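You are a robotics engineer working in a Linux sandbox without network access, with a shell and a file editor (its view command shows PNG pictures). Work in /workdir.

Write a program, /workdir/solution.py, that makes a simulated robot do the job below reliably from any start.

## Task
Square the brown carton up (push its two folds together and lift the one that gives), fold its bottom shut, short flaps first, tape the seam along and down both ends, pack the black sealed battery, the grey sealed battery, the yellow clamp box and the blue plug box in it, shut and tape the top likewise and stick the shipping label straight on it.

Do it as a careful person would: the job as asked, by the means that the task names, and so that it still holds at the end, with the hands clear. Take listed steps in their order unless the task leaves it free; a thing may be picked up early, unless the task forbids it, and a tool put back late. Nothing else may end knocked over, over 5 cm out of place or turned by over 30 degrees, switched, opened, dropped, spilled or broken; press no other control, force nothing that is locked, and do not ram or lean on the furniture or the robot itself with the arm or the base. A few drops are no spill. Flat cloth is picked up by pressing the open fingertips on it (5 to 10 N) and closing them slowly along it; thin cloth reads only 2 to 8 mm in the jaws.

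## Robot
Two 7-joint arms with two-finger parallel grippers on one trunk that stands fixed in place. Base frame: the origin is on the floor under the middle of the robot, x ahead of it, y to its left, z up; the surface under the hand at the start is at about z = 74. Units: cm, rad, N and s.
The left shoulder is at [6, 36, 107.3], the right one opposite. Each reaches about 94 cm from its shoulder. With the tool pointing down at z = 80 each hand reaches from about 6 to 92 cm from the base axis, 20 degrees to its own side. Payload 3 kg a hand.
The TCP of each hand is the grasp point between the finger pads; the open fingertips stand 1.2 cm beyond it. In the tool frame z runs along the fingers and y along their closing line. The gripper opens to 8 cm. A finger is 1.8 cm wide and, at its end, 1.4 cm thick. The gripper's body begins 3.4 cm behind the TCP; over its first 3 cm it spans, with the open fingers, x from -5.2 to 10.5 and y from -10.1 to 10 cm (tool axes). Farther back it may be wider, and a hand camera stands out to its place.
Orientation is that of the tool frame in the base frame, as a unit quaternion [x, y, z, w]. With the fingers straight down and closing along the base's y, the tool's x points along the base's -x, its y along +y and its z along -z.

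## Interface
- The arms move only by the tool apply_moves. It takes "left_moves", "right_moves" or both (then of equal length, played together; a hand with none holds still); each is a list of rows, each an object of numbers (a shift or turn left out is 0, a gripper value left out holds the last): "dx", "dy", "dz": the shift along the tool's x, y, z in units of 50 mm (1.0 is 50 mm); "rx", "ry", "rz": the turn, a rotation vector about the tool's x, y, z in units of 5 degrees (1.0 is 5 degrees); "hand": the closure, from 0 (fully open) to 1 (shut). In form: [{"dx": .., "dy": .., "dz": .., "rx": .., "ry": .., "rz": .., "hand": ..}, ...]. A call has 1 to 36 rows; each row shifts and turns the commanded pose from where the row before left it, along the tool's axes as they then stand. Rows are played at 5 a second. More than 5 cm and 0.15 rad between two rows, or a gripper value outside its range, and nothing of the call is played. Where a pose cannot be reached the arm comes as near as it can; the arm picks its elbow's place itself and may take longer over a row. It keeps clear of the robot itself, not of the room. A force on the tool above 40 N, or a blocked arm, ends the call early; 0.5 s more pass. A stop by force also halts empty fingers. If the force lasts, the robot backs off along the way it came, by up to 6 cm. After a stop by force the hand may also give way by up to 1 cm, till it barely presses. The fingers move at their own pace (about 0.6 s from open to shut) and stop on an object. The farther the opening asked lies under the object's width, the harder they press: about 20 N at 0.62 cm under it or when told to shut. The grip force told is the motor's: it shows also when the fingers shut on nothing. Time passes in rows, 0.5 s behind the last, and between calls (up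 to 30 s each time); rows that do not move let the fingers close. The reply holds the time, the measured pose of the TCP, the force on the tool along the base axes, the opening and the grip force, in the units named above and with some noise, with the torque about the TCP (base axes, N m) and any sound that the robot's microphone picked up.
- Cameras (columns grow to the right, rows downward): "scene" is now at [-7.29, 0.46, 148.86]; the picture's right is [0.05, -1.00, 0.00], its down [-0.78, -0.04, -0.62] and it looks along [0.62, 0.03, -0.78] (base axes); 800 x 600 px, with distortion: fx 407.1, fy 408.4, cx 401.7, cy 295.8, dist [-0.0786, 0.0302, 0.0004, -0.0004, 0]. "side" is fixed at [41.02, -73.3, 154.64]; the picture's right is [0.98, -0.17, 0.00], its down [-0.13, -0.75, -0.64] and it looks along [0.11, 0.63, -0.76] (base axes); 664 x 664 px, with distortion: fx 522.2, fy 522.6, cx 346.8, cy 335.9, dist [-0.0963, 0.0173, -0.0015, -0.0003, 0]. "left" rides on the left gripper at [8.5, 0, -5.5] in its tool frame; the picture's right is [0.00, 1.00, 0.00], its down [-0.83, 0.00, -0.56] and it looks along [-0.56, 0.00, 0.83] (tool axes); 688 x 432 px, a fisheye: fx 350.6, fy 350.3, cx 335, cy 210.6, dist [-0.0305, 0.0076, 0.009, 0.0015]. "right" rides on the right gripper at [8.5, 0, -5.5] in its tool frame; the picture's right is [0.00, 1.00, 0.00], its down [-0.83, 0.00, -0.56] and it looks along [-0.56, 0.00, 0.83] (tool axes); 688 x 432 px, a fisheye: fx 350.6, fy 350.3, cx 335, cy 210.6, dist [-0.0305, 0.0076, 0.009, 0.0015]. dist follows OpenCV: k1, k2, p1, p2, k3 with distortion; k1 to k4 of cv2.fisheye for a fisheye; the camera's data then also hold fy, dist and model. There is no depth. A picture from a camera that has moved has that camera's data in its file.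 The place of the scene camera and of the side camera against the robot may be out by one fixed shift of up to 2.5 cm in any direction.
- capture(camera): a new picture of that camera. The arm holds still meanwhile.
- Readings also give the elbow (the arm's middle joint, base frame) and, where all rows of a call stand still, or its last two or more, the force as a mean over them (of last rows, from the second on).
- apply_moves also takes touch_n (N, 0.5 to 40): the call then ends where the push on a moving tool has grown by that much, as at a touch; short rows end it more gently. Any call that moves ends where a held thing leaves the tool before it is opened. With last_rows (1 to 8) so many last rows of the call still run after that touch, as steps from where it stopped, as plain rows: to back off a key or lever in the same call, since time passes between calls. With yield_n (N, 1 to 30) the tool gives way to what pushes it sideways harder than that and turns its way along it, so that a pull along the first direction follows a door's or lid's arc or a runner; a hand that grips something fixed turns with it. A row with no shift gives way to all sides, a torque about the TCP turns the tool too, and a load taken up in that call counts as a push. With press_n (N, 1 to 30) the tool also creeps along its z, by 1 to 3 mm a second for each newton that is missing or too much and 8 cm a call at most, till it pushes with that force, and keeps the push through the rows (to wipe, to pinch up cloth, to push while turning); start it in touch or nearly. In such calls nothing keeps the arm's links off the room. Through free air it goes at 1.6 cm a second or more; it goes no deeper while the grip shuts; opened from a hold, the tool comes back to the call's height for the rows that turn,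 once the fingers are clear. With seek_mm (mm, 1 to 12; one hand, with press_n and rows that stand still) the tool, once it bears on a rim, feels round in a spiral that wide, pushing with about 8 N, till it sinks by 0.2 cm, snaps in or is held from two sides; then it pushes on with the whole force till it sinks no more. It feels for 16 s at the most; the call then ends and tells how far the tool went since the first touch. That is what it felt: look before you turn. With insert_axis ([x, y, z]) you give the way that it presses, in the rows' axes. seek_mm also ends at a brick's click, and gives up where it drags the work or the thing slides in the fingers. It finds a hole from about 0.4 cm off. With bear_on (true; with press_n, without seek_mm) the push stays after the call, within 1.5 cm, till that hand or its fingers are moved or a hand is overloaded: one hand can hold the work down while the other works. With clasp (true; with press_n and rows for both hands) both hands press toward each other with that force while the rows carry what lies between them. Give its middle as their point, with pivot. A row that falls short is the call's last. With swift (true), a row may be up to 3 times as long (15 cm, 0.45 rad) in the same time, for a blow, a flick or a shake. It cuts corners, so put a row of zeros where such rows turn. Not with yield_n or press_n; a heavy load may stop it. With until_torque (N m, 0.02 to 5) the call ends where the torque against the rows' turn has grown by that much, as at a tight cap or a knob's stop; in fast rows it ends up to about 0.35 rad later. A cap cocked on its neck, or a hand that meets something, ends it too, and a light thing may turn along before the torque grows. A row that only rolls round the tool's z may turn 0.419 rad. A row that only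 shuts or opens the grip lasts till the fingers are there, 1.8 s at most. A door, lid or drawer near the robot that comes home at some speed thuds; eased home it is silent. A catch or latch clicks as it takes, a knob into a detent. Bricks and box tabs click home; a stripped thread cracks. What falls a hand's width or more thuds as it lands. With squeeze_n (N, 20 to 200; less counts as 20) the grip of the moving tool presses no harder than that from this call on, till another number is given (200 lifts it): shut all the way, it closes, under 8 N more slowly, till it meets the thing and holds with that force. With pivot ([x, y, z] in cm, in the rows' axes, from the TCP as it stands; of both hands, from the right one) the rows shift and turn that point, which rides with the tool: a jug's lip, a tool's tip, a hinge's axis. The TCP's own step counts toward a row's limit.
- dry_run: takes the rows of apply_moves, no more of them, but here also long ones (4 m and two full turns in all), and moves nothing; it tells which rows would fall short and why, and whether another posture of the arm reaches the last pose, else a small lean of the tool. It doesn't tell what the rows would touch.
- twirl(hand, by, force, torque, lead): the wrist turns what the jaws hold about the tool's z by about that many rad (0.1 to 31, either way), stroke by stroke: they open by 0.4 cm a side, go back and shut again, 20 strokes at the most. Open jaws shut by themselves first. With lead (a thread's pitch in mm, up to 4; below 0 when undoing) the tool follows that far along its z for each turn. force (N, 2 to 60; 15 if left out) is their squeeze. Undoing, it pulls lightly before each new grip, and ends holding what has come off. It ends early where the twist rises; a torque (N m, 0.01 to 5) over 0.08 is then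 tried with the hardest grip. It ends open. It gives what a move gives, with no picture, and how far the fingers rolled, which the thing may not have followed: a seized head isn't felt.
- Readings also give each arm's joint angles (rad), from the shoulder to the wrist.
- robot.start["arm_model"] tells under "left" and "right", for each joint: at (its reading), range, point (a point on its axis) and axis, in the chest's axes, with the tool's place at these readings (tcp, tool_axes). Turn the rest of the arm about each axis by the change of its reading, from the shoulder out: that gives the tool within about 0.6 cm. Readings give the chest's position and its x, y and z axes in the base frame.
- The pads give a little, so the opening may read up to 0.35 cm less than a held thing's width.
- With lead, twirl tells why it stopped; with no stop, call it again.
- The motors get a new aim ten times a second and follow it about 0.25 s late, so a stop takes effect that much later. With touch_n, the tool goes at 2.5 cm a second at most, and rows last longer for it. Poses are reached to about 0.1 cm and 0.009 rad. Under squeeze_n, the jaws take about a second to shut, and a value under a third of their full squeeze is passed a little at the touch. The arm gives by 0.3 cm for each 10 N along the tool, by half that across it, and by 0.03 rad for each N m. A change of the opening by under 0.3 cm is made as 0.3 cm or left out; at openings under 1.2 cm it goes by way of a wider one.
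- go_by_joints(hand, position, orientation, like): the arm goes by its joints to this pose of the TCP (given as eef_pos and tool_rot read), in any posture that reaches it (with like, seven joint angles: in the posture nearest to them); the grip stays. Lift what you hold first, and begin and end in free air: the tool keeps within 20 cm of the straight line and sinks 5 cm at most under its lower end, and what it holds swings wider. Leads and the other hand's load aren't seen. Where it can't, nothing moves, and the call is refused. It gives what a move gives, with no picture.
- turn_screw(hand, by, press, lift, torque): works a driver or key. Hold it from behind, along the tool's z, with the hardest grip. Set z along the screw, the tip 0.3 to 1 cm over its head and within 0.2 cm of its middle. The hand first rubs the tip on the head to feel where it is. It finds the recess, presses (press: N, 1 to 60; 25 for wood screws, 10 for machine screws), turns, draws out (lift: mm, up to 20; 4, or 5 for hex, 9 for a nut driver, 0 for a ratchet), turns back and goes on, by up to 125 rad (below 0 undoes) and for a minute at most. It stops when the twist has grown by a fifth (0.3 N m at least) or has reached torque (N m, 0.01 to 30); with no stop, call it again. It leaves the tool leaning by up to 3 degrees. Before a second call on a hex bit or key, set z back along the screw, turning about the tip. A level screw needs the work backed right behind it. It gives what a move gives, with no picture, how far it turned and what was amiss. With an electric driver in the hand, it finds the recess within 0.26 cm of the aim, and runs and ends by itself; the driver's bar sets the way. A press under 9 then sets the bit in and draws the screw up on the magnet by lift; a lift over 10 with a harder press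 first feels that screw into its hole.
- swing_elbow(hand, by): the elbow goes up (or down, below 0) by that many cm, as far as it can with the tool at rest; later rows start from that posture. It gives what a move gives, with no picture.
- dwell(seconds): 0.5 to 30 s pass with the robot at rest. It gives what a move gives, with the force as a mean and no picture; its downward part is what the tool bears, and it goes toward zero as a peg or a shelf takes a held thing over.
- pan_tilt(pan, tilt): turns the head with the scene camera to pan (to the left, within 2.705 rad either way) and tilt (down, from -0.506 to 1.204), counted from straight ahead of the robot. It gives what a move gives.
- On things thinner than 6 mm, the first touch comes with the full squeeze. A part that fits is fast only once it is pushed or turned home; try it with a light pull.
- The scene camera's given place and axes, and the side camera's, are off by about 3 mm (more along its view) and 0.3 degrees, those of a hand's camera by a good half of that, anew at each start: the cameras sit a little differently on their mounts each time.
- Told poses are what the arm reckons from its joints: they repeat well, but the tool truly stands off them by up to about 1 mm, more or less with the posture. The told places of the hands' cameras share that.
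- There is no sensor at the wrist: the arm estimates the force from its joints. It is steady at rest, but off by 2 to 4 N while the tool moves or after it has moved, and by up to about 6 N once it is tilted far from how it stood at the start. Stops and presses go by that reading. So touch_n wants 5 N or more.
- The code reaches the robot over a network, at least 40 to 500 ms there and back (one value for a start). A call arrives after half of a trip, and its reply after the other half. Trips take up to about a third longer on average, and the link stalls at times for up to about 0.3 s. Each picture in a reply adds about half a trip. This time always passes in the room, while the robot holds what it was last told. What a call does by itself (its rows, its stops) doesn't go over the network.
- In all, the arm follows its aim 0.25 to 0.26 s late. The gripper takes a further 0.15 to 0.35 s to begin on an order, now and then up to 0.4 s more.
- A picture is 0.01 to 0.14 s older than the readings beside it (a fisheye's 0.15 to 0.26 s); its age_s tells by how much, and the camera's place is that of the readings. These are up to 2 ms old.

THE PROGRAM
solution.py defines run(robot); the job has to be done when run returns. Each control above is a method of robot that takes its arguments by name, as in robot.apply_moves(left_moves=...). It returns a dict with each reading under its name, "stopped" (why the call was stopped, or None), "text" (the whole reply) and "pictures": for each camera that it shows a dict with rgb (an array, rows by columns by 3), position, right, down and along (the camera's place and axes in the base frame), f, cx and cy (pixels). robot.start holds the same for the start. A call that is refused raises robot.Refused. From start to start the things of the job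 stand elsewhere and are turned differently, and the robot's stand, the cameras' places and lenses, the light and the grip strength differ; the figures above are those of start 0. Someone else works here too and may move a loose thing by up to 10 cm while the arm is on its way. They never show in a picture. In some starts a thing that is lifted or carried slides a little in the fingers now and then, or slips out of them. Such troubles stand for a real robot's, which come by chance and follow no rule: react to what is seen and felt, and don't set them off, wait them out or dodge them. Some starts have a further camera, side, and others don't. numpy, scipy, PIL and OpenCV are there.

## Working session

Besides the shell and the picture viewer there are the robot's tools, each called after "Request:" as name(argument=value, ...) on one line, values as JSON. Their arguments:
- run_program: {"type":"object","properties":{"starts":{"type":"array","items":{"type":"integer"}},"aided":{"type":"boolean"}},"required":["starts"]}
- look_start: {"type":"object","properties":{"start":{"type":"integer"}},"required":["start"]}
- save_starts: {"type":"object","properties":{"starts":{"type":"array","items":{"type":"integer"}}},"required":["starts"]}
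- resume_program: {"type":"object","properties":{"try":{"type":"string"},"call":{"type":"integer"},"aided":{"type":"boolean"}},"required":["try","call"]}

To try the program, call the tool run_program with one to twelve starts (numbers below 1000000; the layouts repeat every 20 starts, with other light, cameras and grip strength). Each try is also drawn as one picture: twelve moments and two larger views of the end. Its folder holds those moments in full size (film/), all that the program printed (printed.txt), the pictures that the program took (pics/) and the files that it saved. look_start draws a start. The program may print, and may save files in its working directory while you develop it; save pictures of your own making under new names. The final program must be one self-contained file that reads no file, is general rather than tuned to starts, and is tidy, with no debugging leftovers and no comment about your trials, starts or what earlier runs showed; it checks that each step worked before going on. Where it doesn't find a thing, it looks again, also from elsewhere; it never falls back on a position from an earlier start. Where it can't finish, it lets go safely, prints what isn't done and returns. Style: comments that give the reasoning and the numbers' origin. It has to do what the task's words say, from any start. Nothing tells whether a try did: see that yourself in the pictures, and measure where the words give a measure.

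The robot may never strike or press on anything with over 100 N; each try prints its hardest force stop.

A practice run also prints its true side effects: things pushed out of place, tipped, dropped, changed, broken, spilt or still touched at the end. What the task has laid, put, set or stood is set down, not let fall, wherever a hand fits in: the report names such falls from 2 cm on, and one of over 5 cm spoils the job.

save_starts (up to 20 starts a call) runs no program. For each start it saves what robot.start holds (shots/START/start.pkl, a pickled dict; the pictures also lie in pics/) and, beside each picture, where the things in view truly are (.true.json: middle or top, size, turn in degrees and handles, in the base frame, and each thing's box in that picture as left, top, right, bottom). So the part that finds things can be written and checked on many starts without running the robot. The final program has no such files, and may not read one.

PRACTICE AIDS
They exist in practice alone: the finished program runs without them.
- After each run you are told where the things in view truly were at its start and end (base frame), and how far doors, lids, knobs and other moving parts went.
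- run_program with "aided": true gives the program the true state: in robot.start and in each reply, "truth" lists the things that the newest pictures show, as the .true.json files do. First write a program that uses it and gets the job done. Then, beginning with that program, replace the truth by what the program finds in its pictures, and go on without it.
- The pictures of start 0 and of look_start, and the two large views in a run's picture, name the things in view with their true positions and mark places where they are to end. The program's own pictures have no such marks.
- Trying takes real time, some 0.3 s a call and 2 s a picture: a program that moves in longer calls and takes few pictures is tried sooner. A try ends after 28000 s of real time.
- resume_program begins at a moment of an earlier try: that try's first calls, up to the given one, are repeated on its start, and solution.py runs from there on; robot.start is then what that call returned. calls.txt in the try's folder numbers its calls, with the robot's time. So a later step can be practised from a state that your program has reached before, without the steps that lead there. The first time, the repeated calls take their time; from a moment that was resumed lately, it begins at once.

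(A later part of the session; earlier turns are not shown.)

Request:
resume_program(try="123_start151", call=114, aided=true)

```text
start 151: the program ran to its end; ended at 449 s after 68 calls; force stops 0; side effects: none; picture: runs/128_start151/film.png
truly, at the start (base frame, cm): brown carton middle [43.7, 6.8, 74.2], turned -93.0 degrees; black sealed battery middle [67.1, 30.3, 76.9], turned 137.0 degrees; brown carton inside top [39.2, 7.0, 82.8], turned -93.0 degrees; grey sealed battery middle [50.6, 23.6, 76.9], turned -164.0 degrees; yellow clamp box middle [66.5, 14.9, 76.0], turned -17.0 degrees; blue plug box middle [42.3, 37.5, 76.2], turned 81.0 degrees; shipping label middle [62.0, -25.7, 81.5], turned -76.0 degrees; brown carton back top flap middle [52.3, -10.6, 75.2], turned to 0.0 degrees (shut 90.0, open 0.0); brown carton back wall middle [42.9, -10.2, 75.2], turned to 178.0 degrees (shut 90.0, open 0.0); brown carton front top flap middle [53.1, 6.4, 74.2], turned to 0.0 degrees (shut 90.0, open 0.0); brown carton back bottom flap middle [33.6, -9.8, 75.2], turned to 0.0 degrees (shut 90.0, open 0.0); brown carton left top flap middle [52.8, 9.9, 74.9], turned to 0.0 degrees (shut 90.0, open 0.0); brown carton left wall middle [43.9, 10.3, 74.9], turned to 2.0 degrees (shut 90.0, open 0.0); brown carton front bottom flap middle [34.3, 7.2, 74.2], turned to 0.0 degrees (shut 90.0, open 0.0); brown carton left bottom flap middle [34.9, 10.7, 74.9], turned to 0.0 degrees (shut 90.0, open 0.0); label feeder middle [64.5, -25.1, 77.7], turned -76.0 degrees
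truly, at the end (base frame, cm): brown carton middle [52.3, 16.8, 87.6], turned 177.0 degrees; black sealed battery middle [73.1, 31.2, 76.9], turned 90.0 degrees; brown carton inside top [51.8, 8.1, 92.1], turned 177.0 degrees; grey sealed battery middle [69.0, 51.3, 76.9], turned 90.0 degrees; yellow clamp box middle [57.8, 53.9, 76.0], turned 0.0 degrees; blue plug box middle [71.1, 41.2, 76.2], turned 90.0 degrees; shipping label middle [62.0, -25.7, 81.5], turned -76.0 degrees; brown carton front bottom flap middle [52.1, 13.4, 95.3], turned to 53.2 degrees (shut 90.0, open 0.0); brown carton back bottom flap middle [50.8, 2.8, 95.5], turned to 50.0 degrees (shut 90.0, open 0.0); brown carton right bottom flap middle [43.6, 8.5, 92.4], turned to 88.8 degrees (shut 90.0, open 0.0); brown carton back wall middle [50.7, -0.5, 87.6], turned to 92.2 degrees (shut 90.0, open 0.0); brown carton left bottom flap middle [59.3, 7.9, 92.4], turned to 88.9 degrees (shut 90.0, open 0.0); brown carton right wall middle [39.3, 8.8, 87.6], turned to 87.8 degrees (shut 90.0, open 0.0); brown carton left wall middle [63.6, 7.5, 87.6], turned to 87.8 degrees (shut 90.0, open 0.0); brown carton front top flap middle [52.3, 16.7, 78.3], turned to 1.8 degrees (shut 90.0, open 0.0); brown carton back top flap middle [50.7, -0.4, 78.3], turned to 1.0 degrees (shut 90.0, open 0.0)
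truly, parts that move: brown carton back top flap turns from 90 (shut) to 0 (open) degrees: 0 at the start, 0 to 3.9 on the way, 1 at the end; brown carton back wall turns from 90 (shut) to 0 (open) degrees: 178 at the start, 45.5 to 178 on the way, 92.2 at the end; brown carton front top flap turns from 90 (shut) to 0 (open) degrees: 0 at the start, -0.4 to 2.9 on the way, 1.8 at the end; brown carton back bottom flap turns from 90 (shut) to 0 (open) degrees: 0 at the start, -63.5 to 86.8 on the way, 50 at the end; brown carton left top flap turns from 90 (shut) to 0 (open) degrees: 0 at the start, 0 to 0 on the way, 0 at the end; brown carton left wall turns from 90 (shut) to 0 (open) degrees: 2 at the start, 2 to 134.5 on the way, 87.8 at the end; brown carton front bottom flap turns from 90 (shut) to 0 (open) degrees: 0 at the start, -0.5 to 90.3 on the way, 53.2 at the end; brown carton left bottom flap turns from 90 (shut) to 0 (open) degrees: 0 at the start, 0 to 114.7 on the way, 88.9 at the end
```

```bash
cd /workdir && ./lg2 128_start151 190 | grep -v "park:\|watch:" ; grep refine runs/128_start151/log.txt
```

```text
 268.3 go2:1425 L[45.4,24.5,114.4] F[-2,2,-1] g8.0 R[45.3,-10.6,114.5] F[1,1,-1] g8.0 w=89 
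 > see_box ((52.2, 6.9, 0.2 deg), array([ -5., -32., 1., -2.]), ' w=89')
 276.2 go2:1425 L[48.1,30.8,110.3] F[-2,1,-1] g0.0 R[64.4,7.3,105.8] F[2,0,-0] g0.0 
 277.4 go2:1425 R[64.3,7.4,103.0] F[2,1,-1] g0.0 
 283.0 go2:1425 R[56.2,7.2,90.8] F[2,0,3] g0.0 w=89 
 286.8 fold:693 L[48.1,30.8,110.3] F[-2,2,-0] g0.0 R[56.2,7.3,90.8] F[2,0,2] g0.0 w=89 
 289.8 go2:1425 R[57.9,7.3,104.8] F[2,0,-2] g0.0 w=89 
 294.2 go2:1425 R[40.1,7.1,103.0] F[1,1,-0] g0.0 
 299.8 go2:1425 R[48.3,7.2,90.8] F[1,2,3] g0.0 
 303.6 fold:693 L[48.1,30.9,110.3] F[-2,2,0] g0.0 R[48.3,7.2,90.8] F[2,2,3] g0.0 
 306.7 go2:1425 R[46.5,7.2,104.8] F[1,2,-4] g0.0 w=89 
 308.7 go2:1425 R[52.3,4.3,98.7] F[2,1,-1] g8.0 
 310.7 go2:1425 R[52.3,4.2,93.5] F[4,2,2] g8.0 w=88 
 313.1 go2:1425 L[42.4,15.3,103.3] F[-0,1,1] g0.0 w=88 
DRY []
 316.4 go2:1422 L[42.5,9.3,100.3] F[-3,1,8] g0.0 w=88 
TROUBLE Trouble('test 1') ['attempt:113', 'fold:700', 'go2:1422']
 320.4 go2:1425 L[40.7,11.0,105.4] F[-2,2,-1] g2.5 w=87 
 321.9 go2:1425 L[40.6,11.0,106.2] F[-1,2,-2] g8.0 w=87 left hand ourow 1 (row 1: the arm would meet the other arm; short by 3.4 cm and 0.0 rad)
 327.1 go2:1425 R[52.2,1.8,98.8] F[1,1,-2] g8.0 w=87 
 332.3 go2:1425 R[42.2,-42.1,110.0] F[1,3,0] g8.0 
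 341.5 go2:1425 L[45.5,24.5,114.3] F[-1,1,-1] g8.0 R[45.4,-10.8,114.4] F[1,2,-2] g8.0 w=87 
 > see_box ((52.0, 6.5, -3.1 deg), array([ 19., -31., 75., 75.]), ' w=87')
 344.6 go2:1425 L[45.1,24.1,114.4] F[-0,2,-0] g8.0 R[45.1,-11.1,114.3] F[2,2,-2] g8.0 
 > see_box ((52.0, 6.6, -3.0 deg), array([ 19., -31., 75., 75.]), ' w=87')
 352.4 go2:1425 L[49.3,30.8,110.3] F[-1,3,-1] g0.0 R[64.2,6.3,105.8] F[0,-0,-1] g0.0 w=87 
 354.8 go2:1425 R[51.9,4.0,98.8] F[1,1,-0] g8.0 w=87 
 356.8 go2:1425 R[52.0,4.1,93.6] F[2,-0,2] g8.0 w=87 
 359.2 go2:1425 L[42.4,12.4,102.7] F[1,1,-2] g0.0 w=87 
 361.6 go2:1425 L[42.5,9.6,100.3] F[0,-1,7] g0.0 w=87 
 362.8 go2:1425 R[51.8,2.0,99.6] F[3,0,-2] g8.0 w=87 
 365.0 go2:1425 R[54.9,-14.7,101.6] F[2,0,-3] g8.0 w=87 
 366.8 fold:704 L[42.4,9.6,100.2] F[2,0,4] g0.0 R[54.9,-14.7,101.6] F[4,0,-3] g2.4 w=87 
 370.8 go2:1425 L[42.2,7.2,94.5] F[-1,1,3] g0.0 R[55.2,-9.5,97.2] F[2,-0,-1] g2.4 w=87 
 375.6 fold:709 L[42.2,7.1,94.5] F[-2,2,2] g0.0 R[55.2,-9.5,97.2] F[2,-0,-1] g2.4 
TROUBLE Trouble('test 2') ['attempt:113', 'fold:711', 'go2:1424']
 378.4 go2:1425 L[40.4,9.0,99.8] F[-1,1,-1] g2.5 w=88 
 381.7 go2:1425 L[42.0,42.0,109.8] F[-2,2,0] g8.0 w=88 
 384.6 go2:1425 R[54.9,-14.1,101.0] F[2,0,-2] g4.9 
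 390.0 go2:1425 R[41.9,-42.0,110.0] F[1,2,-2] g8.0 
 392.8 go2:1425 L[45.2,24.2,114.4] F[0,2,-2] g8.0 R[45.2,-11.0,114.3] F[1,0,-1] g8.0 w=88 
 > see_box ((51.6, 7.4, -4.0 deg), array([ 49., -30., 89., 89.]), ' w=88')
 395.8 go2:1425 L[44.7,24.9,114.4] F[-0,2,-2] g8.0 R[44.7,-10.3,114.5] F[3,0,-1] g8.0 
 > see_box ((51.6, 7.3, -4.4 deg), array([ 49., -30., 89., 89.]), ' w=88')
 403.5 go2:1425 L[49.5,31.6,110.4] F[0,1,-1] g0.0 R[63.8,6.9,105.8] F[-0,1,-1] g0.0 
 406.2 go2:1425 R[54.0,-14.0,101.5] F[2,2,-3] g0.0 
 407.6 fold:704 L[49.5,31.6,110.3] F[-2,2,-1] g0.0 R[53.9,-14.0,101.5] F[2,2,-3] g2.4 
 410.6 go2:1425 L[41.8,9.4,100.0] F[-1,2,-2] g0.0 
 414.6 go2:1425 L[41.7,8.2,94.4] F[-0,1,2] g0.0 R[54.4,-8.8,97.2] F[3,-1,-2] g2.4 w=87 
 419.4 fold:709 L[41.7,8.2,94.4] F[-0,2,2] g0.0 R[54.4,-8.8,97.2] F[3,-1,-2] g2.4 
 423.0 go2:1425 L[49.7,10.8,100.3] F[0,2,-2] g0.0 w=87 
 425.4 go2:1425 L[49.7,10.4,94.5] F[-1,3,3] g0.0 w=87 
 427.2 go2:1425 L[49.7,10.0,94.3] F[-4,4,16] g0.0 w=87 
 432.1 go2:1425 R[55.3,4.1,94.7] F[2,1,6] g2.4 w=87 
 438.9 fold:716 L[49.7,9.9,94.3] F[-3,2,18] g0.0 R[55.3,4.1,94.7] F[2,0,4] g2.4 w=87 
 442.0 go2:1425 L[50.3,16.2,105.5] F[1,2,-2] g0.0 R[54.8,-3.3,108.7] F[4,1,-4] g2.4 w=87 
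 448.4 go2:1425 L[44.7,24.9,113.6] F[-1,2,-1] g8.0 R[44.6,-10.3,114.3] F[2,0,-2] g8.0 
 > see_box ((51.5, 8.4, -3.4 deg), array([53., 48., 89., 89.]), ' w=87')
       > refine [ 52.2   6.9   0.2   0.6  -4.9 -31.7   1.1  -1.6] fit 0.74
       > refine [ 52.1   6.4  -1.8   1.   17.8 -31.3  -5.    4.6] fit 0.48
       > refine [ 52.1   6.4  -2.6   0.4  18.1 -30.4  66.    4.8] fit 0.67
       > refine [ 52.    6.5  -3.1   0.3  18.6 -30.7  75.   75. ] fit 0.69
       > refine [ 52.    6.6  -3.3   0.2  19.1 -30.6  89.   89. ] fit 0.69
       > refine [52.1  6.9 -1.3  2.2 30.5 65.2 89.  89. ] fit 0.47
       > refine [ 52.    6.6  -3.    0.5  18.9 -30.7  75.   75. ] fit 0.70
       > refine [ 51.6   7.4  -4.2   0.3  21.3 -29.9  75.   75. ] fit 0.60
       > refine [ 51.6   7.3  -4.3  -0.1  20.8 -29.6  66.    4.4] fit 0.61
       > refine [ 51.6   7.4  -4.2   0.2  21.3 -29.9  75.   75. ] fit 0.60
       > refine [ 51.6   7.4  -4.    0.2  49.5 -30.1  89.   89. ] fit 0.72
       > refine [51.6  7.3 -4.5 -0.3 49.4 56.7 89.  89. ] fit 0.58
       > refine [ 51.6   7.3  -4.4  -0.4  49.3 -29.8  89.   89. ] fit 0.75
       > refine [51.5  8.4 -3.4  1.8 53.4 48.5 89.  89. ] fit 0.65
```

```bash
cd /workdir && ls -d runs/*start144 runs/*start156 runs/*start154 && sed -n '/def on_handle/,/def put_in/p' p3_job.py
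```

```text
runs/123_start144
runs/123_start154
runs/123_start156
    def on_handle(self, off, turn=np.eye(3)):
        return self.gun(GUN_GRIP + off, turn @ DOWN @ GUN_SLANT)

    def take_gun(self):
        arms = self.arms
        for _ in range(3):
            self.see_gun()
            # On the handle alone a weak grip is prised open by 4 N at the roller. So the fingers
            # slide along it until one of them bears on the roll, which they push 0.8 cm ahead.
            short = self.on_handle(-2 * X)
            arms.travel(12, 5.5, right=shifted(short, 4 * Z))
            if not arms.go(right=short, step=0.5, touch_n=12):
                arms.jaws(2.7, 'right')
                arms.go(right=self.on_handle(0.8 * X), step=0.4)
                arms.jaws(0, 'right', squeeze_n=85)
                if abs(arms.gap('right') - 2.2) < 0.5:
                    self.put_back['right'] = self.return_gun
                    return
                arms.jaws(4, 'right')
            arms.go(right=[short, shifted(short, 10 * Z)], step=2)
        raise Trouble('the tape gun could not be picked up')

    def lifting_gun(self, slid=0.0):
        """The gun's head may lie under the label's free end, so it is swung aside before it is lifted.

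        Tipping it early bends the wrist the way it has to go; close to the robot it might else bend the other way.
        """
        return [self.on_handle(V(-slid, 0, high), rot(Z, swing) @ rot(Y, 2) @ rot(X, tip))
                for high, swing, tip in ((0.7, 0, 0), (0.9, 22, 6), (10, 22, 25))]

    def return_gun(self):
        arms, (_, y, high) = self.arms, self.roller_at()
        self.gun = self.home
        over = shifted(arms.aim['right'], max(0, self.crease + 5 - high) * Z)
        way = [over, shifted(over, -(y + 24) * Y)] if y > -12 else []
        arms.go(right=way + [self.roller(0, 12, 50, -28, 60, 20)], step=3.5)
        slid = self.gun_in_hand()[1]
        arms.go(right=self.lifting_gun(slid)[-1], step=3.5)
        arms.go(right=self.lifting_gun(slid)[::-1], step=1.6, turn=6)
        arms.go(right=self.on_handle(-slid * X), step=0.3, touch_n=10)
        arms.jaws(3.6, 'right')
        self.put_back.pop('right', None)
        arms.go(right=[self.on_handle(V(-slid - 1.2, 0, high)) for high in (0, 12)], step=2.5)

    def gun_in_hand(self):
        """By how much the gun is turned in the jaws, and how far it has slid out of them.

        The handle's top passes right under the hand's camera. It reaches 12.3 cm out of the fingers
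        when it is held as it should be, and its end comes into the picture at 8.3.
        """
        view, (position, axes) = self.view('right'), self.arms.pose('right')
        xs, ys = np.arange(0, 8.3, 0.1), np.arange(-3.5, 3.5, 0.05)
        red = sample(view.colour('red')[0], view.project(position + [[axes @ GUN_SLANT.T @ (x, y, -1.45) for y in ys] for x in xs]))
        handle = xs[red.sum(1) > 15]
        if not len(handle):
            raise Trouble('the tape gun is not seen in the fingers')
        outer = red[xs > 5.7].sum(0) + 1e-6
        return bearing((7, outer @ ys / outer.sum())), 12.3 - handle[-1] if handle[-1] < 8 else 0.0

    def roller(self, x, high, lean, y=0, tip=0, yaw=0):
        """The pose with the roller there; `lean` turns the handle from upright toward the robot, `tip` to the left.

        The gun is carried low and tipped: should it slip, it then falls flat on the side that it lay on.
        """
        turned = rot(Z, self.askew)
        axes = rot(Z, yaw) @ rot(X, -tip) @ frame(Y, V(-sin(lean), 0, cos(lean)))
        return self.box(V(x, y, high), axes @ turned.T @ GUN_SLANT, GUN_SLANT.T @ turned @ ROLLER)

    def roller_at(self):
        position, axes = self.arms.pose('right')
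        return self.box.local(position + axes @ GUN_SLANT.T @ rot(Z, self.askew) @ ROLLER)

    def feel(self, start, toward, attitude, give, most):
        """Steps the roller toward the carton until it lags its aim by `give`, or has gone `most`.

        The wrist's give is a finer gauge than the force that the arm estimates. A weak grip is
        prised open before the wrist gives that much; it then presses as hard as it can.
        Returns the last aim, and whether the give was reached.
        """
        def lag():
            return (aim - self.roller_at()) @ toward

        aim, gone = start, 0.0
        free = lag()
        while gone < most and lag() - free < give:
            gone = min(most, gone + max(0.2, give + 0.1 - (lag() - free)))
            aim = start + gone * toward
            self.arms.go(right=self.roller(aim[0], aim[2], *attitude), step=0.4)
        return aim, lag() - free >= give

    def touch(self, start, toward, attitude, give):
        aim, met = self.feel(start, toward, attitude, give, 3.5)
        if not met:
            raise Trouble('the roller did not meet the carton')
        return aim

    def start_tape(self, top):
        """Rolls the tape up the far wall and over the edge; returns where that edge is."""
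        arms, low, clear = self.arms, top - 7, LONG + BOARD / 2 + ROLLER_RADIUS + 1.6
        arms.go(right=self.lifting_gun(), step=1.6, turn=6)
        arms.go(right=[self.roller(15, 12, 40, -32, 55), self.roller(17, low + 5, 20, -22, 50), self.roller(17, low + 1, 8, -12, 40),
                       self.roller(17, low, 8, -3, 25), self.roller(clear, low, *ON_FAR_WALL)], step=3)
        if self.gun_in_hand()[1]:
            raise Trouble('the tape gun has slid in the fingers')
        touching = self.touch(V(clear, 0, low), -X, ON_FAR_WALL, 0.25)
        edge = self.roller_at()[0] - ROLLER_RADIUS
        # The tape takes hold under about 3 N, at 0.1 cm of give a newton. It is then heard to unroll, every 2 cm.
        arms.listen()
        for give, most in ((0.3, 0.9), (0.5, 1.8), (0.7, 2.7)):
            far = self.feel(touching, -X, ON_FAR_WALL, give, most)[0][0]
            arms.go(right=self.roller(far - 0.1, low + 3.4, *ON_FAR_WALL), step=0.6)
            if 'rip' in arms.listen():
                break
            arms.go(right=[self.roller(touching[0] + off, high, *ON_FAR_WALL)
                           for off, high in ((0.6, low + 3.4), (0.6, low), (0, low))], step=0.8)
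        else:
            raise Trouble('the tape does not take hold')
        arms.go(right=[self.roller(far - 0.2, top - 0.5, *ON_FAR_WALL), self.roller(edge + 0.6, top + 0.9, *ON_FAR_WALL),
                       self.roller(edge + 0.2, top + 1.6, *ON_TOP), self.roller(edge - 0.6, top + 1.8, *ON_TOP)], step=0.6)
        return edge

    def run_tape(self):
        """Up the far wall, along the seam toward the robot, and down the near wall."""
        arms, box, top = self.arms, self.box, self.crease + 1.5 * BOARD

        def on_both_flaps(high):
            return box(V(-7.5, 0, top + high), frame(slant(heading(-52), 33), -heading(-52)), TIP_FORE)

        def beside_seam(high):
            return box(V(-2, 6.3, top + high), frame(slant(-Y, 38), Y), TIP_FORE)

        arms.travel(top + 12, OPEN, left=on_both_flaps(7))
        arms.go(left=on_both_flaps(0.3), step=0.8)
        arms.bear('left', 16)
        straight, self.askew = self.gun_in_hand()[0], 0.0
        far = self.start_tape(top)
        high = self.touch(V(far - 0.6, 0, top + 1.8), -Z, ON_TOP, 0.2)[2]
        arms.go(right=self.roller(3.5, high, *ON_TOP), step=0.7)
        # A third of the seam is taped and holds; the left hand makes way.
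        arms.settle('left')
        arms.go(left=[shifted(arms.aim['left'], 3 * Z), shifted(arms.aim['left'], 5 * Z + 6 * Y), beside_seam(4)], step=2)
        arms.settle('left')
        arms.go(left=beside_seam(0.3), step=1)
        arms.bear('left', 14)
        # The more the gun leans, the more the wrist gives; so the roller is aimed deeper toward the near edge.
        near = far - 2 * LONG - BOARD
        arms.go(right=[self.roller(-5, high - 0.05, 22), self.roller(near, high - 0.25, 55), self.roller(near - 1.0, high - 0.3, 60),
                       self.roller(near - 1.8, high - 1.0, *ON_NEAR_WALL), self.roller(near - 2.0, top - 1.2, *ON_NEAR_WALL)],
                step=0.7, turn=3)
        self.end_tape(near - 1.9, top, straight)
        arms.settle('left')
        arms.go(left=[shifted(arms.aim['left'], by) for by in (5 * Z, 8 * Z + 12 * Y)], step=3)

    def end_tape(self, start, top, straight):
        """Rolls the tape down the near wall and cuts it. A weak grip lets the gun turn by up to 8 degrees
        each time the roller is pressed on, so its handle is looked at before and after."""
        arms = self.arms
        self.askew = self.gun_in_hand()[0] - straight
        arms.listen()
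        # The tape sticks on only if the roller meets the wall within about 2 cm of where it left the top.
        for depth in (0.8, 0.3, 1.3):
            arms.go(right=[self.roller(start, high, *ON_NEAR_WALL) for high in (self.roller_at()[2], top - depth)], step=0.7)
            (x, _, _), firm = self.feel(V(start, 0, top - depth), X, ON_NEAR_WALL, 0.4, 1.5)
            if 'rip' in arms.listen():
                break
        reckoned = self.roller_at()
        level = 2 * top - depth - reckoned[2]               # the aim that puts the sagging roller level with the top
        self.askew = self.gun_in_hand()[0] - straight
        # A weak grip creeps under the load, so the hand then follows it up on the way down.
        x += self.roller_at()[0] - reckoned[0] + (0 if firm else 0.4)
        arms.go(right=self.roller(x, level - 6.3, *ON_NEAR_WALL), step=0.7, turn=3)
        arms.listen()
        # The blade meets the wall at a lean of 43 degrees. Tilting on about the blade draws the tape over its teeth.
        for off, lean in ((0, 43), (0.3, 40), (0.9, 37), (1.6, 34), (2.4, 33)):
            arms.go(right=self.roller(x - off, level - 6.3, lean), step=0.7, turn=3)
            if 'snap' in arms.listen():
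                break
        # Tape that is not quite through parts as the gun goes sideways, while the left hand still holds the carton.
        arms.go(right=[self.roller(x - 3.6, top - 6, 38), self.roller(x - 4.2, top - 5, 35, -5, 10, 6)], step=1)
        # So near the shoulder, the hand would tip through the line of its forearm if it weren't yawed too.
        arms.go(right=[self.roller(-16, top - 4, 35, -15, 32, 16), self.roller(-8, 12, 42, -23, 50, 20)], step=3)

    def taped(self):
        """Looks at the seam and at 4.5 cm of each end wall below it.

        The tape is glossy, so its own colour varies; but it is always redder than the card beside it, by 0.12 or more.
        """
        top, redder = self.crease + 1.5 * BOARD, []
        self.see_box(SHUT)
        self.arms.travel(top + 12, may_stop=True,
                         **{hand: self.box(V(16 * end, 3 * end, top + 10), frame(-Z, end * X)) for hand, end in SIDE.items()})
        for hand, end in SIDE.items():
            view = self.view(hand)
            line = V(*[(end * x, 0, top) for x in range(12)], *[(end * (LONG + BOARD / 2), 0, top - z) for z in (1.5, 2.5, 3.5, 4.5)])
            on, beside = (sample(view.red, view.project(self.box.point([line + y * Y for y in ys]))).mean(0)
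                          for ys in ((-1.2, -0.6, 0.6, 1.2), (-4.4, -3.8, 3.8, 4.4)))
            redder += list(on - beside)
        return min(redder) > 0.06

    def tape(self):
        """If the gun slips out on its way back, it is fetched, and the seam is taped again only if that is needed."""
        self.home, laid = None, False

        def once():
            self.park()
            if not laid:
                self.take_gun()
                self.run_tape()
                self.return_gun()
            self.see_gun(3.5)
            self.park()
            if not laid and not self.taped():
                raise Trouble('the tape does not lie along the whole seam and down both ends')

        def look_again():
            nonlocal laid
            self.see_box()
            laid = min(self.flaps[:2]) > 80 and self.taped()
            self.find_gun()

        self.attempt(once, look_again, 5)

    # -------------------------------------------------------------------------- packing

    def put_in(self, item, end, lean, opening):
```

```bash
cd /workdir && grep -n "TROUBLE" runs/123_start144/log.txt | cut -c1-200; n=$(grep -n "TROUBLE.*out of reach" runs/123_start144/log.txt | head -1 | cut -d: -f1); sed -n "$((n-22)),$((n+10))p" runs/123_start144/log.txt | cut -c1-300
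```

```text
483:TROUBLE Trouble('a pose is out of reach') ['once:1090', 'return_gun:919', 'go:1314', 'go:-590']
 979.8 feel:969 R[25.3,6.3,94.2] F[-5,0,-2] g2.2/35N   
       > feel (array([-12.65,   0.  ,  10.17]), np.False_, array([-1.279e+01,  1.000e-02,  9.830e+00]))
 981.6 end_tape:1043 R[24.1,6.4,93.3] F[3,2,-1] g2.2/34N B[51.9,6.9,74.8]/-1 w=89 J[2.6,-0.4,-1.7,2.8,2.6,1.1,-1.3]  
 983.0 feel:969 R[24.6,6.5,93.4] F[1,2,-4] g2.2/34N B[51.9,6.9,74.8]/-1 Gh[-0.3,-0.1,-0.2]/-4/t88 w=89  
 984.3 feel:969 R[25.1,6.4,93.3] F[-2,3,-2] g2.2/35N B[51.9,6.9,74.8]/-1 Gh[-0.3,-0.2,-0.1]/-4/t88 w=89  
 985.6 feel:969 R[25.2,6.4,93.3] F[-5,2,-2] g2.2/35N   
       > feel (array([-12.72,   0.  ,   9.17]), np.True_, array([-12.79,   0.07,   9.03]))
 985.6 gun_in_han:932 PIC ['right']
       > gun_in_hand [1.2 0. ]
 988.8 end_tape:1052 R[24.3,6.3,88.4] F[-4,2,0] g2.2/35N B[51.9,6.9,74.8]/-1 w=89 J[2.7,-0.8,-2.0,2.7,2.4,1.0,-1.7]  
 991.8 end_tape:1056 R[29.2,7.0,93.1] F[-2,2,-4] g2.2/34N  J[2.5,-0.9,-1.8,2.6,2.5,0.7,-1.3]  
 992.9 end_tape:1056 R[29.7,7.0,93.5] F[-3,1,-3] g2.2/34N  J[2.5,-0.9,-1.8,2.6,2.5,0.7,-1.2]  
 994.2 end_tape:1056 R[30.0,7.0,93.9] F[0,2,-4] g2.2/35N  J[2.5,-0.9,-1.7,2.6,2.5,0.6,-1.2]  
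 995.3 end_tape:1056 R[30.1,7.0,94.3] F[0,3,-3] g2.2/34N  J[2.5,-0.9,-1.7,2.6,2.5,0.6,-1.2]  
 996.5 end_tape:1056 R[29.6,7.0,94.5] F[4,2,-3] g2.2/35N  J[2.4,-0.9,-1.7,2.6,2.5,0.6,-1.2]  
 998.9 end_tape:1060 R[26.9,4.0,95.1] F[2,4,-3] g2.2/34N  J[2.3,-0.8,-1.5,2.7,2.5,0.4,-1.1]  
1001.3 end_tape:1062 R[31.6,-8.5,95.6] F[1,2,-3] g2.2/35N  J[2.2,-0.9,-1.3,2.5,2.4,-0.6,-1.2]  
1003.7 run_tape:1033 L[49.9,24.5,93.5] F[-1,-0,2] g8.0 B[51.9,6.9,74.8]/-1 Gh[-0.4,-0.1,-0.1]/-22/t37 w=89 J[0.5,-0.0,-0.4,2.5,0.9,0.8,-2.2]  
1005.6 return_gun:917 R[37.6,-14.1,92.8] F[0,3,-4] g2.2/34N B[51.9,6.9,74.8]/-1 Gh[-0.3,-0.1,-0.2]/-17/t27 w=89 J[2.2,-0.7,-1.6,2.4,2.5,-0.6,-1.7]  
1005.6 gun_in_han:932 PIC ['right']
       > gun_in_hand [-0.5  0. ]
1008.1 return_gun:919 R[38.2,-20.4,91.6] F[0,1,-2] g2.2/34N B[51.9,6.9,74.8]/-1 Gh[-0.4,-0.1,-0.1]/-3/t27 w=89 J[2.1,-0.6,-1.7,2.4,2.9,-0.6,-2.5]   right hand orow 3 (row 3: joint 5, 6 at its end (1 is at the shoulder); short by 3.1 cm and 0.122 rad)
TROUBLE Trouble('a pose is out of reach') ['once:1090', 'return_gun:919', 'go:1314', 'go:-590']
1009.2 let_go:105 L[49.9,24.4,93.5] F[-0,2,2] g8.0 R[38.2,-20.4,91.6] F[0,1,-3] g2.2/35N B[51.9,6.9,74.8]/-1 w=89  
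1010.9 let_go:106 L[49.9,28.1,98.3] F[-1,-1,1] g8.0   
1014.3 park:130 L[41.9,42.0,110.0] F[2,-1,-1] g8.0  J[-0.1,-0.6,-0.1,2.6,-0.1,1.2,-0.9]  
1015.8 return_gun:917 R[37.3,-14.0,92.8] F[2,0,-4] g2.2/35N B[51.9,6.9,74.8]/-1 Gh[-0.4,-0.1,-0.1]/-16/t27 w=89 J[2.3,-0.5,-1.7,2.3,2.9,-0.5,-2.1]  
1015.8 gun_in_han:932 PIC ['right']
       > gun_in_hand [-0.5  0. ]
1018.2 return_gun:919 R[38.1,-20.3,91.6] F[1,2,-4] g2.2/35N B[51.9,6.9,74.8]/-1 Gh[-0.3,-0.1,-0.2]/-3/t27 w=89 J[2.1,-0.6,-1.7,2.4,2.8,-0.6,-2.5]   right hand orow 3 (row 3: joint 5, 6 at its end (1 is at the shoulder); short by 3.1 cm and 0.122 rad)
1025.3 let_go:104 R[38.1,-20.2,77.5] F[1,4,-4] g2.2/35N B[51.9,6.9,74.8]/-1 w=89  !! row 16 (right hand): TOUCH
1026.8 let_go:105 L[41.9,42.0,110.0] F[0,-1,1] g8.0 R[38.1,-20.2,77.5] F[2,-0,-0] g4.7   
1028.3 let_go:106 R[38.2,-22.8,82.8] F[2,2,-1] g4.7   
```

```bash
cd /workdir && for d in runs/123_start1* runs/120_start1*; do echo -n "${d#runs/} "; for k in end_tape:1052 end_tape:1062; do grep -h "$k" $d/log.txt | grep -o "J\[[^ ]*" | tr '\n' ' '; echo -n " | "; done; echo; done | cut -c1-250; grep -h "run_tape:10\(13\|2[0-9]\)\|start_tape" runs/123_start144/log.txt | sed -n '14,40p' | cut -c1-200
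```

```text
123_start142 J[0.5,-0.1,0.5,2.8,2.7,1.2,-0.9] J[1.0,0.2,-0.1,2.8,2.6,1.4,-1.0]  | J[0.4,-0.4,0.4,2.9,1.2,0.6,0.3] J[0.8,-0.4,-0.0,2.9,1.0,0.5,0.4]  | 
123_start144 J[0.6,-0.1,0.4,2.9,2.6,1.2,-0.9] J[2.7,-0.8,-2.0,2.7,2.4,1.0,-1.7] J[0.6,0.3,0.3,2.8,2.6,1.4,-1.2]  | J[0.4,-0.4,0.3,2.9,1.2,0.7,0.3] J[2.2,-0.9,-1.3,2.5,2.4,-0.6,-1.2] J[0.4,-0.4,0.3,2.9,1.2,0.6,0.3]  | 
123_start147  |  | 
123_start149 J[-0.2,-0.1,1.2,2.8,2.6,1.2,-0.8] J[-1.4,-0.3,2.5,2.8,2.7,1.5,-0.9]  | J[-0.2,-0.5,0.9,2.8,1.4,0.9,0.2] J[-1.8,0.4,2.6,2.9,0.8,0.4,0.6]  | 
123_start150 J[-0.1,-0.2,1.1,2.9,2.7,1.3,-0.8] J[0.4,0.3,0.5,2.8,2.5,1.3,-1.2]  | J[-0.1,-0.6,0.8,2.9,1.4,0.9,0.2] J[0.2,-0.5,0.5,2.9,1.2,0.7,0.3]  | 
123_start151  |  | 
123_start152 J[0.9,-0.1,0.2,2.9,2.8,1.2,-1.0] J[0.9,0.2,0.2,2.9,2.7,1.4,-1.2]  | J[0.8,-0.5,0.1,3.0,1.1,0.5,0.4] J[0.7,-0.5,0.1,3.0,1.1,0.5,0.4]  | 
123_start154 J[0.7,-0.1,0.2,2.9,2.6,1.2,-1.0] J[0.7,0.3,0.2,2.8,2.6,1.4,-1.2] J[0.1,0.4,0.7,2.7,2.5,1.3,-1.2]  | J[0.6,-0.4,0.1,2.9,1.1,0.6,0.2] J[0.6,-0.4,0.2,2.9,1.2,0.6,0.2] J[-0.1,-0.5,0.8,2.8,1.3,0.9,0.4]  | 
123_start156 J[0.1,-0.2,0.9,2.9,2.6,1.2,-0.9] J[0.6,0.3,0.3,2.8,2.6,1.4,-1.2]  | J[0.0,-0.5,0.7,2.8,1.3,0.8,0.2] J[0.4,-0.4,0.3,2.9,1.2,0.7,0.3]  | 
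123_start157  |  | 
123_start159 J[0.4,-0.1,0.6,2.9,2.6,1.2,-0.9] J[0.9,0.2,0.0,2.8,2.6,1.4,-1.1]  | J[0.3,-0.4,0.4,2.9,1.2,0.7,0.3] J[0.7,-0.4,0.1,2.9,1.1,0.6,0.4]  | 
123_start160 J[0.1,-0.1,0.9,2.9,2.6,1.2,-0.9] J[0.0,0.4,0.8,2.8,2.5,1.3,-1.3]  | J[-0.0,-0.5,0.7,2.8,1.3,0.8,0.2] J[-0.1,-0.6,0.8,2.9,1.4,0.9,0.2]  | 
120_start141  |  | 
120_start143  |  | 
120_start145  |  | 
120_start146  |  | 
120_start148  |  | 
120_start153  |  | 
120_start155  |  | 
120_start158  |  | 
 934.4 start_tape:992 R[67.5,6.0,98.1] F[7,2,-5] g2.2/35N B[51.8,6.9,74.8]/-1 w=89 rip, snap, rip 
 938.3 start_tape:999 R[65.0,6.3,103.7] F[1,3,-3] g2.2/34N  rip 
 951.6 run_tape:1022 L[50.2,12.8,89.7] F[-1,1,3] g8.0 B[51.8,6.9,74.8]/-1 Gh[0.0,0.7,-0.2]/-12/t85 w=89 J[0.6,0.1,-0.3,2.4,1.2,0.7,-2.2]  
 953.4 run_tape:1024 L[49.9,13.1,86.3] F[-1,-0,4] g8.0 B[51.8,6.9,74.8]/-1 Gh[0.0,0.7,-0.1]/-12/t85 w=89 J[0.6,0.2,-0.2,2.4,1.3,0.7,-2.3]  
 955.3 run_tape:1025 L[49.9,12.8,86.0] F[-4,4,14] g8.0   
 965.2 run_tape:1028 R[32.6,6.9,98.3] F[4,3,3] g2.5/35N B[51.8,6.9,74.8]/-1 Gh[-0.1,0.3,-0.1]/-7/t87 w=89 J[2.3,-0.5,-1.5,2.6,2.4,0.8,-0.9] snap 
 969.3 run_tape:1028 R[23.8,6.4,93.5] F[-3,1,8] g2.4/35N B[51.8,6.9,74.8]/-1 Gh[-0.1,0.2,-0.1]/-4/t87 w=89 J[2.6,-0.3,-1.7,2.8,2.6,1.1,-1.3]  
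1106.3 run_tape:1013 L[44.9,6.7,92.8] F[-2,1,2] g8.0 B[51.9,6.9,74.8]/-1 Gh[0.1,-0.1,-0.0]/39/t0 w=89 J[1.0,0.0,-0.2,2.5,1.6,0.1,-1.7]  
1114.9 start_tape:981 R[40.8,-46.6,87.0] F[-0,2,-5] g2.2/34N B[52.0,6.9,74.8]/-1 w=89  
1121.6 start_tape:982 R[69.9,6.2,94.5] F[1,3,-2] g2.2/35N   
1131.5 start_tape:992 R[67.8,6.2,97.9] F[7,2,-4] g2.2/35N B[52.0,6.8,74.8]/-1 w=89 rip, snap, rip 
1135.5 start_tape:999 R[64.6,6.5,103.6] F[4,1,-3] g2.2/35N  rip 
1145.6 run_tape:1022 L[50.3,12.8,89.6] F[-2,-0,3] g8.0 B[52.0,6.8,74.8]/-1 Gh[0.0,-0.0,-0.1]/-2/t90 w=89 J[0.7,0.2,-0.3,2.4,1.2,0.7,-2.2]  
1147.3 run_tape:1024 L[50.2,13.0,86.3] F[-0,-0,4] g8.0  J[0.7,0.2,-0.3,2.4,1.3,0.7,-2.3]  
1149.3 run_tape:1025 L[50.3,12.7,86.0] F[-4,5,12] g8.0 B[52.0,6.8,74.8]/-1 Gh[0.0,-0.1,-0.1]/-2/t90 w=89  
1157.4 run_tape:1028 R[32.3,6.9,99.1] F[4,2,9] g2.2/34N B[52.0,6.8,74.8]/-1 Gh[0.1,-0.0,-0.1]/-1/t90 w=89 J[0.6,-0.1,0.3,2.7,2.5,1.1,-0.5] rip, rip, rip, rip 
1161.8 run_tape:1028 R[23.7,6.3,93.3] F[1,2,-0] g2.2/34N B[52.0,6.8,74.8]/-1 Gh[-0.0,-0.1,-0.0]/2/t90 w=89 J[0.6,0.0,0.4,2.9,2.7,1.3,-1.0] rip 
```

```bash
cd /workdir && awk '/=== STEP 8/,/TROUBLE/' runs/123_start144/log.txt | grep -v "PIC\|> refine" | cut -c1-210 | sed -n '1,48p'
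```

```text
=== STEP 8 taping the top
 891.1 park:130 L[41.9,42.0,109.9] F[0,-0,-2] g8.0 R[41.7,-42.0,110.0] F[-1,0,0] g8.0 B[51.7,7.0,74.8]/-1 ft=53 lt=88 J[-0.1,-0.6,-0.1,2.6,-0.1,1.2,-0.9][0.5,-0.7,-0.6,2.6,-0.4,1.3,-0.6]  
 893.3 see_gun:868 R[38.7,-47.2,96.6] F[0,0,0] g8.0 B[51.7,7.0,74.8]/-1 G[43.8,-41.8,76.9]/33/t0 ft=53 lt=88 J[0.5,-0.5,-0.7,2.7,-0.5,1.1,-0.5]  
 897.2 take_gun:892 R[40.6,-46.2,81.0] F[0,1,2] g5.5  J[1.9,-0.2,-2.3,2.9,-0.1,0.0,-0.9]  
 900.1 take_gun:893 R[40.7,-46.1,77.0] F[1,2,0] g5.5   
 901.4 take_gun:894 L[41.9,42.0,110.0] F[0,-1,-2] g8.0 R[40.7,-46.1,77.0] F[1,2,0] g2.7 B[51.7,7.0,74.8]/-1 Gh[-2.1,0.2,0.1]/33/t0 ft=53 lt=88  
 903.7 take_gun:895 R[43.0,-44.7,77.0] F[-1,-1,1] g2.7 B[51.7,7.0,74.8]/-1 Gh[0.1,0.2,0.1]/33/t0 ft=53 lt=88  
 905.2 take_gun:896 L[41.9,42.0,110.0] F[0,-1,-2] g8.0 R[43.0,-44.7,77.0] F[-1,-1,0] g2.2/35N B[51.7,7.0,74.8]/-1 Gh[-0.1,-0.0,0.1]/33/t0 ft=53 lt=88  
       > take_gun ((43.7, -42.0, 32.7 deg), '[44.5, -41.6, 76.9] 33.0 t0')
 908.8 run_tape:1013 L[44.7,6.7,93.0] F[1,-2,1] g8.0 B[51.7,7.0,74.8]/-1 Gh[-0.0,-0.1,0.1]/32/t0 ft=53 kt=50 lt=88 rt=88 w=89 J[0.9,0.0,-0.1,2.5,1.6,0.1,-1.7]  
 911.6 run_tape:1014 L[44.5,6.7,86.5] F[-2,-2,13] g8.0 B[51.7,7.0,74.8]/-1 Gh[-0.0,-0.1,0.1]/32/t0 ft=86 kt=85 w=89 J[0.9,0.2,-0.1,2.4,2.1,0.1,-2.3]  
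 913.5 run_tape:1015 L[44.5,6.7,86.1] F[-5,1,13] g8.0 B[51.8,7.0,74.8]/-1 Gh[-0.0,-0.1,0.1]/32/t0 w=89  
       > gun_in_hand [-1.3  0. ]
 917.5 start_tape:981 R[42.3,-45.0,87.0] F[0,1,-4] g2.2/35N B[51.8,7.0,74.8]/-1 w=89  
 923.8 start_tape:982 R[70.2,6.0,94.7] F[3,3,-2] g2.2/35N   
       > gun_in_hand [0.3 0. ]
 925.7 feel:969 R[69.8,6.0,94.7] F[1,3,-2] g2.2/34N B[51.8,7.0,74.8]/-1 Gh[-0.0,-0.0,0.1]/-11/t90 w=89  
 927.1 feel:969 R[69.3,6.0,94.7] F[3,2,-2] g2.2/34N B[51.8,7.0,74.8]/-1 Gh[-0.0,-0.0,0.1]/-10/t90 w=89  
 928.4 feel:969 R[68.8,6.0,94.7] F[3,2,-3] g2.2/35N B[51.8,7.0,74.8]/-1 Gh[0.0,-0.1,0.1]/-10/t90 w=89  
 929.8 feel:969 R[68.3,6.0,94.7] F[2,2,-2] g2.2/34N B[51.8,6.9,74.8]/-1 Gh[0.0,-0.1,0.0]/-10/t90 w=89  
 931.1 feel:969 R[68.0,5.9,94.7] F[5,3,-1] g2.2/34N B[51.8,6.9,74.8]/-1 Gh[0.0,-0.0,0.0]/-6/t90 w=89  
       > feel (array([12.92,  0.  ,  3.47]), np.True_, array([13.74, -0.31,  3.53]))
 932.2 feel:969 R[67.7,6.0,94.7] F[8,4,-4] g2.2/35N B[51.8,6.9,74.8]/-1 Gh[0.0,-0.1,0.0]/-5/t90 w=89 rip 
       > feel (array([12.52,  0.  ,  3.47]), np.True_, array([13.66, -0.36,  3.52]))
 934.4 start_tape:992 R[67.5,6.0,98.1] F[7,2,-5] g2.2/35N B[51.8,6.9,74.8]/-1 w=89 rip, snap, rip 
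 938.3 start_tape:999 R[65.0,6.3,103.7] F[1,3,-3] g2.2/34N  rip 
 939.4 feel:969 R[65.0,6.3,103.3] F[1,2,-1] g2.2/35N B[51.8,6.9,74.8]/-1 Gh[-0.0,-0.1,0.0]/0/t90 w=89  
 940.5 feel:969 R[65.0,6.2,103.0] F[1,1,-1] g2.2/34N   
 941.7 feel:969 R[65.0,6.2,102.8] F[3,3,2] g2.2/35N B[51.8,6.9,74.8]/-1 Gh[-0.1,-0.0,0.0]/0/t90 w=89 rip 
 942.9 feel:969 R[65.0,6.2,102.6] F[4,2,2] g2.2/34N B[51.8,6.9,74.8]/-1 Gh[0.0,0.0,0.0]/-1/t90 w=89  
 944.0 feel:969 R[65.1,6.2,102.4] F[5,1,3] g2.2/35N B[51.8,6.9,74.8]/-1 Gh[-0.1,0.0,0.1]/-1/t90 w=89  
 945.1 feel:969 R[65.1,6.2,102.3] F[5,2,6] g2.2/34N B[51.8,6.9,74.8]/-1 Gh[-0.0,0.0,0.1]/-1/t90 w=89  
       > feel (array([11.84,  0.  , 10.65]), np.True_, array([12.89, -0.33, 10.99]))
 948.5 run_tape:1019 R[56.7,6.4,102.9] F[5,2,18] g2.6/34N B[51.8,6.9,74.8]/-1 Gh[0.0,0.6,-0.1]/-12/t85 w=89 J[2.4,-1.4,-1.7,2.2,-0.0,0.0,1.5]  
 951.6 run_tape:1022 L[50.2,12.8,89.7] F[-1,1,3] g8.0 B[51.8,6.9,74.8]/-1 Gh[0.0,0.7,-0.2]/-12/t85 w=89 J[0.6,0.1,-0.3,2.4,1.2,0.7,-2.2]  
 953.4 run_tape:1024 L[49.9,13.1,86.3] F[-1,-0,4] g8.0 B[51.8,6.9,74.8]/-1 Gh[0.0,0.7,-0.1]/-12/t85 w=89 J[0.6,0.2,-0.2,2.4,1.3,0.7,-2.3]  
 955.3 run_tape:1025 L[49.9,12.8,86.0] F[-4,4,14] g8.0   
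 965.2 run_tape:1028 R[32.6,6.9,98.3] F[4,3,3] g2.5/35N B[51.8,6.9,74.8]/-1 Gh[-0.1,0.3,-0.1]/-7/t87 w=89 J[2.3,-0.5,-1.5,2.6,2.4,0.8,-0.9] snap 
 969.3 run_tape:1028 R[23.8,6.4,93.5] F[-3,1,8] g2.4/35N B[51.8,6.9,74.8]/-1 Gh[-0.1,0.2,-0.1]/-4/t87 w=89 J[2.6,-0.3,-1.7,2.8,2.6,1.1,-1.3]  
       > gun_in_hand [-4.  0.]
 971.6 end_tape:1043 R[23.8,6.4,94.0] F[-5,2,10] g2.4/35N B[51.8,6.9,74.8]/-1 w=89 J[2.6,-0.3,-1.7,2.8,2.6,1.1,-1.3]  
 972.9 feel:969 R[24.1,6.4,94.0] F[-13,1,13] g2.4/35N B[51.8,6.9,74.8]/-1 Gh[-0.0,0.3,-0.1]/-4/t88 w=89  
 974.0 feel:969 R[24.2,6.4,94.0] F[-16,1,15] g2.4/35N B[51.9,6.9,74.8]/-1 Gh[-0.0,0.3,-0.1]/-4/t88 w=89  
       > feel (array([-13.34,   0.  ,   9.67]), np.True_, array([-13.5 ,   0.12,  10.2 ]))
 975.6 end_tape:1043 R[24.1,6.3,94.2] F[2,2,-4] g2.2/35N B[51.9,6.9,74.8]/-1 w=89 J[2.5,-0.3,-1.6,2.8,2.6,1.1,-1.2]  
 976.9 feel:969 R[24.5,6.4,94.3] F[0,2,-2] g2.2/34N B[51.9,6.9,74.8]/-1 Gh[-0.3,-0.2,-0.2]/-4/t88 w=89  
 978.4 feel:969 R[25.1,6.4,94.4] F[0,1,-1] g2.2/35N B[51.9,6.9,74.8]/-1 Gh[-0.4,-0.2,-0.2]/-4/t88 w=89  
 979.8 feel:969 R[25.3,6.3,94.2] F[-5,0,-2] g2.2/35N   
```

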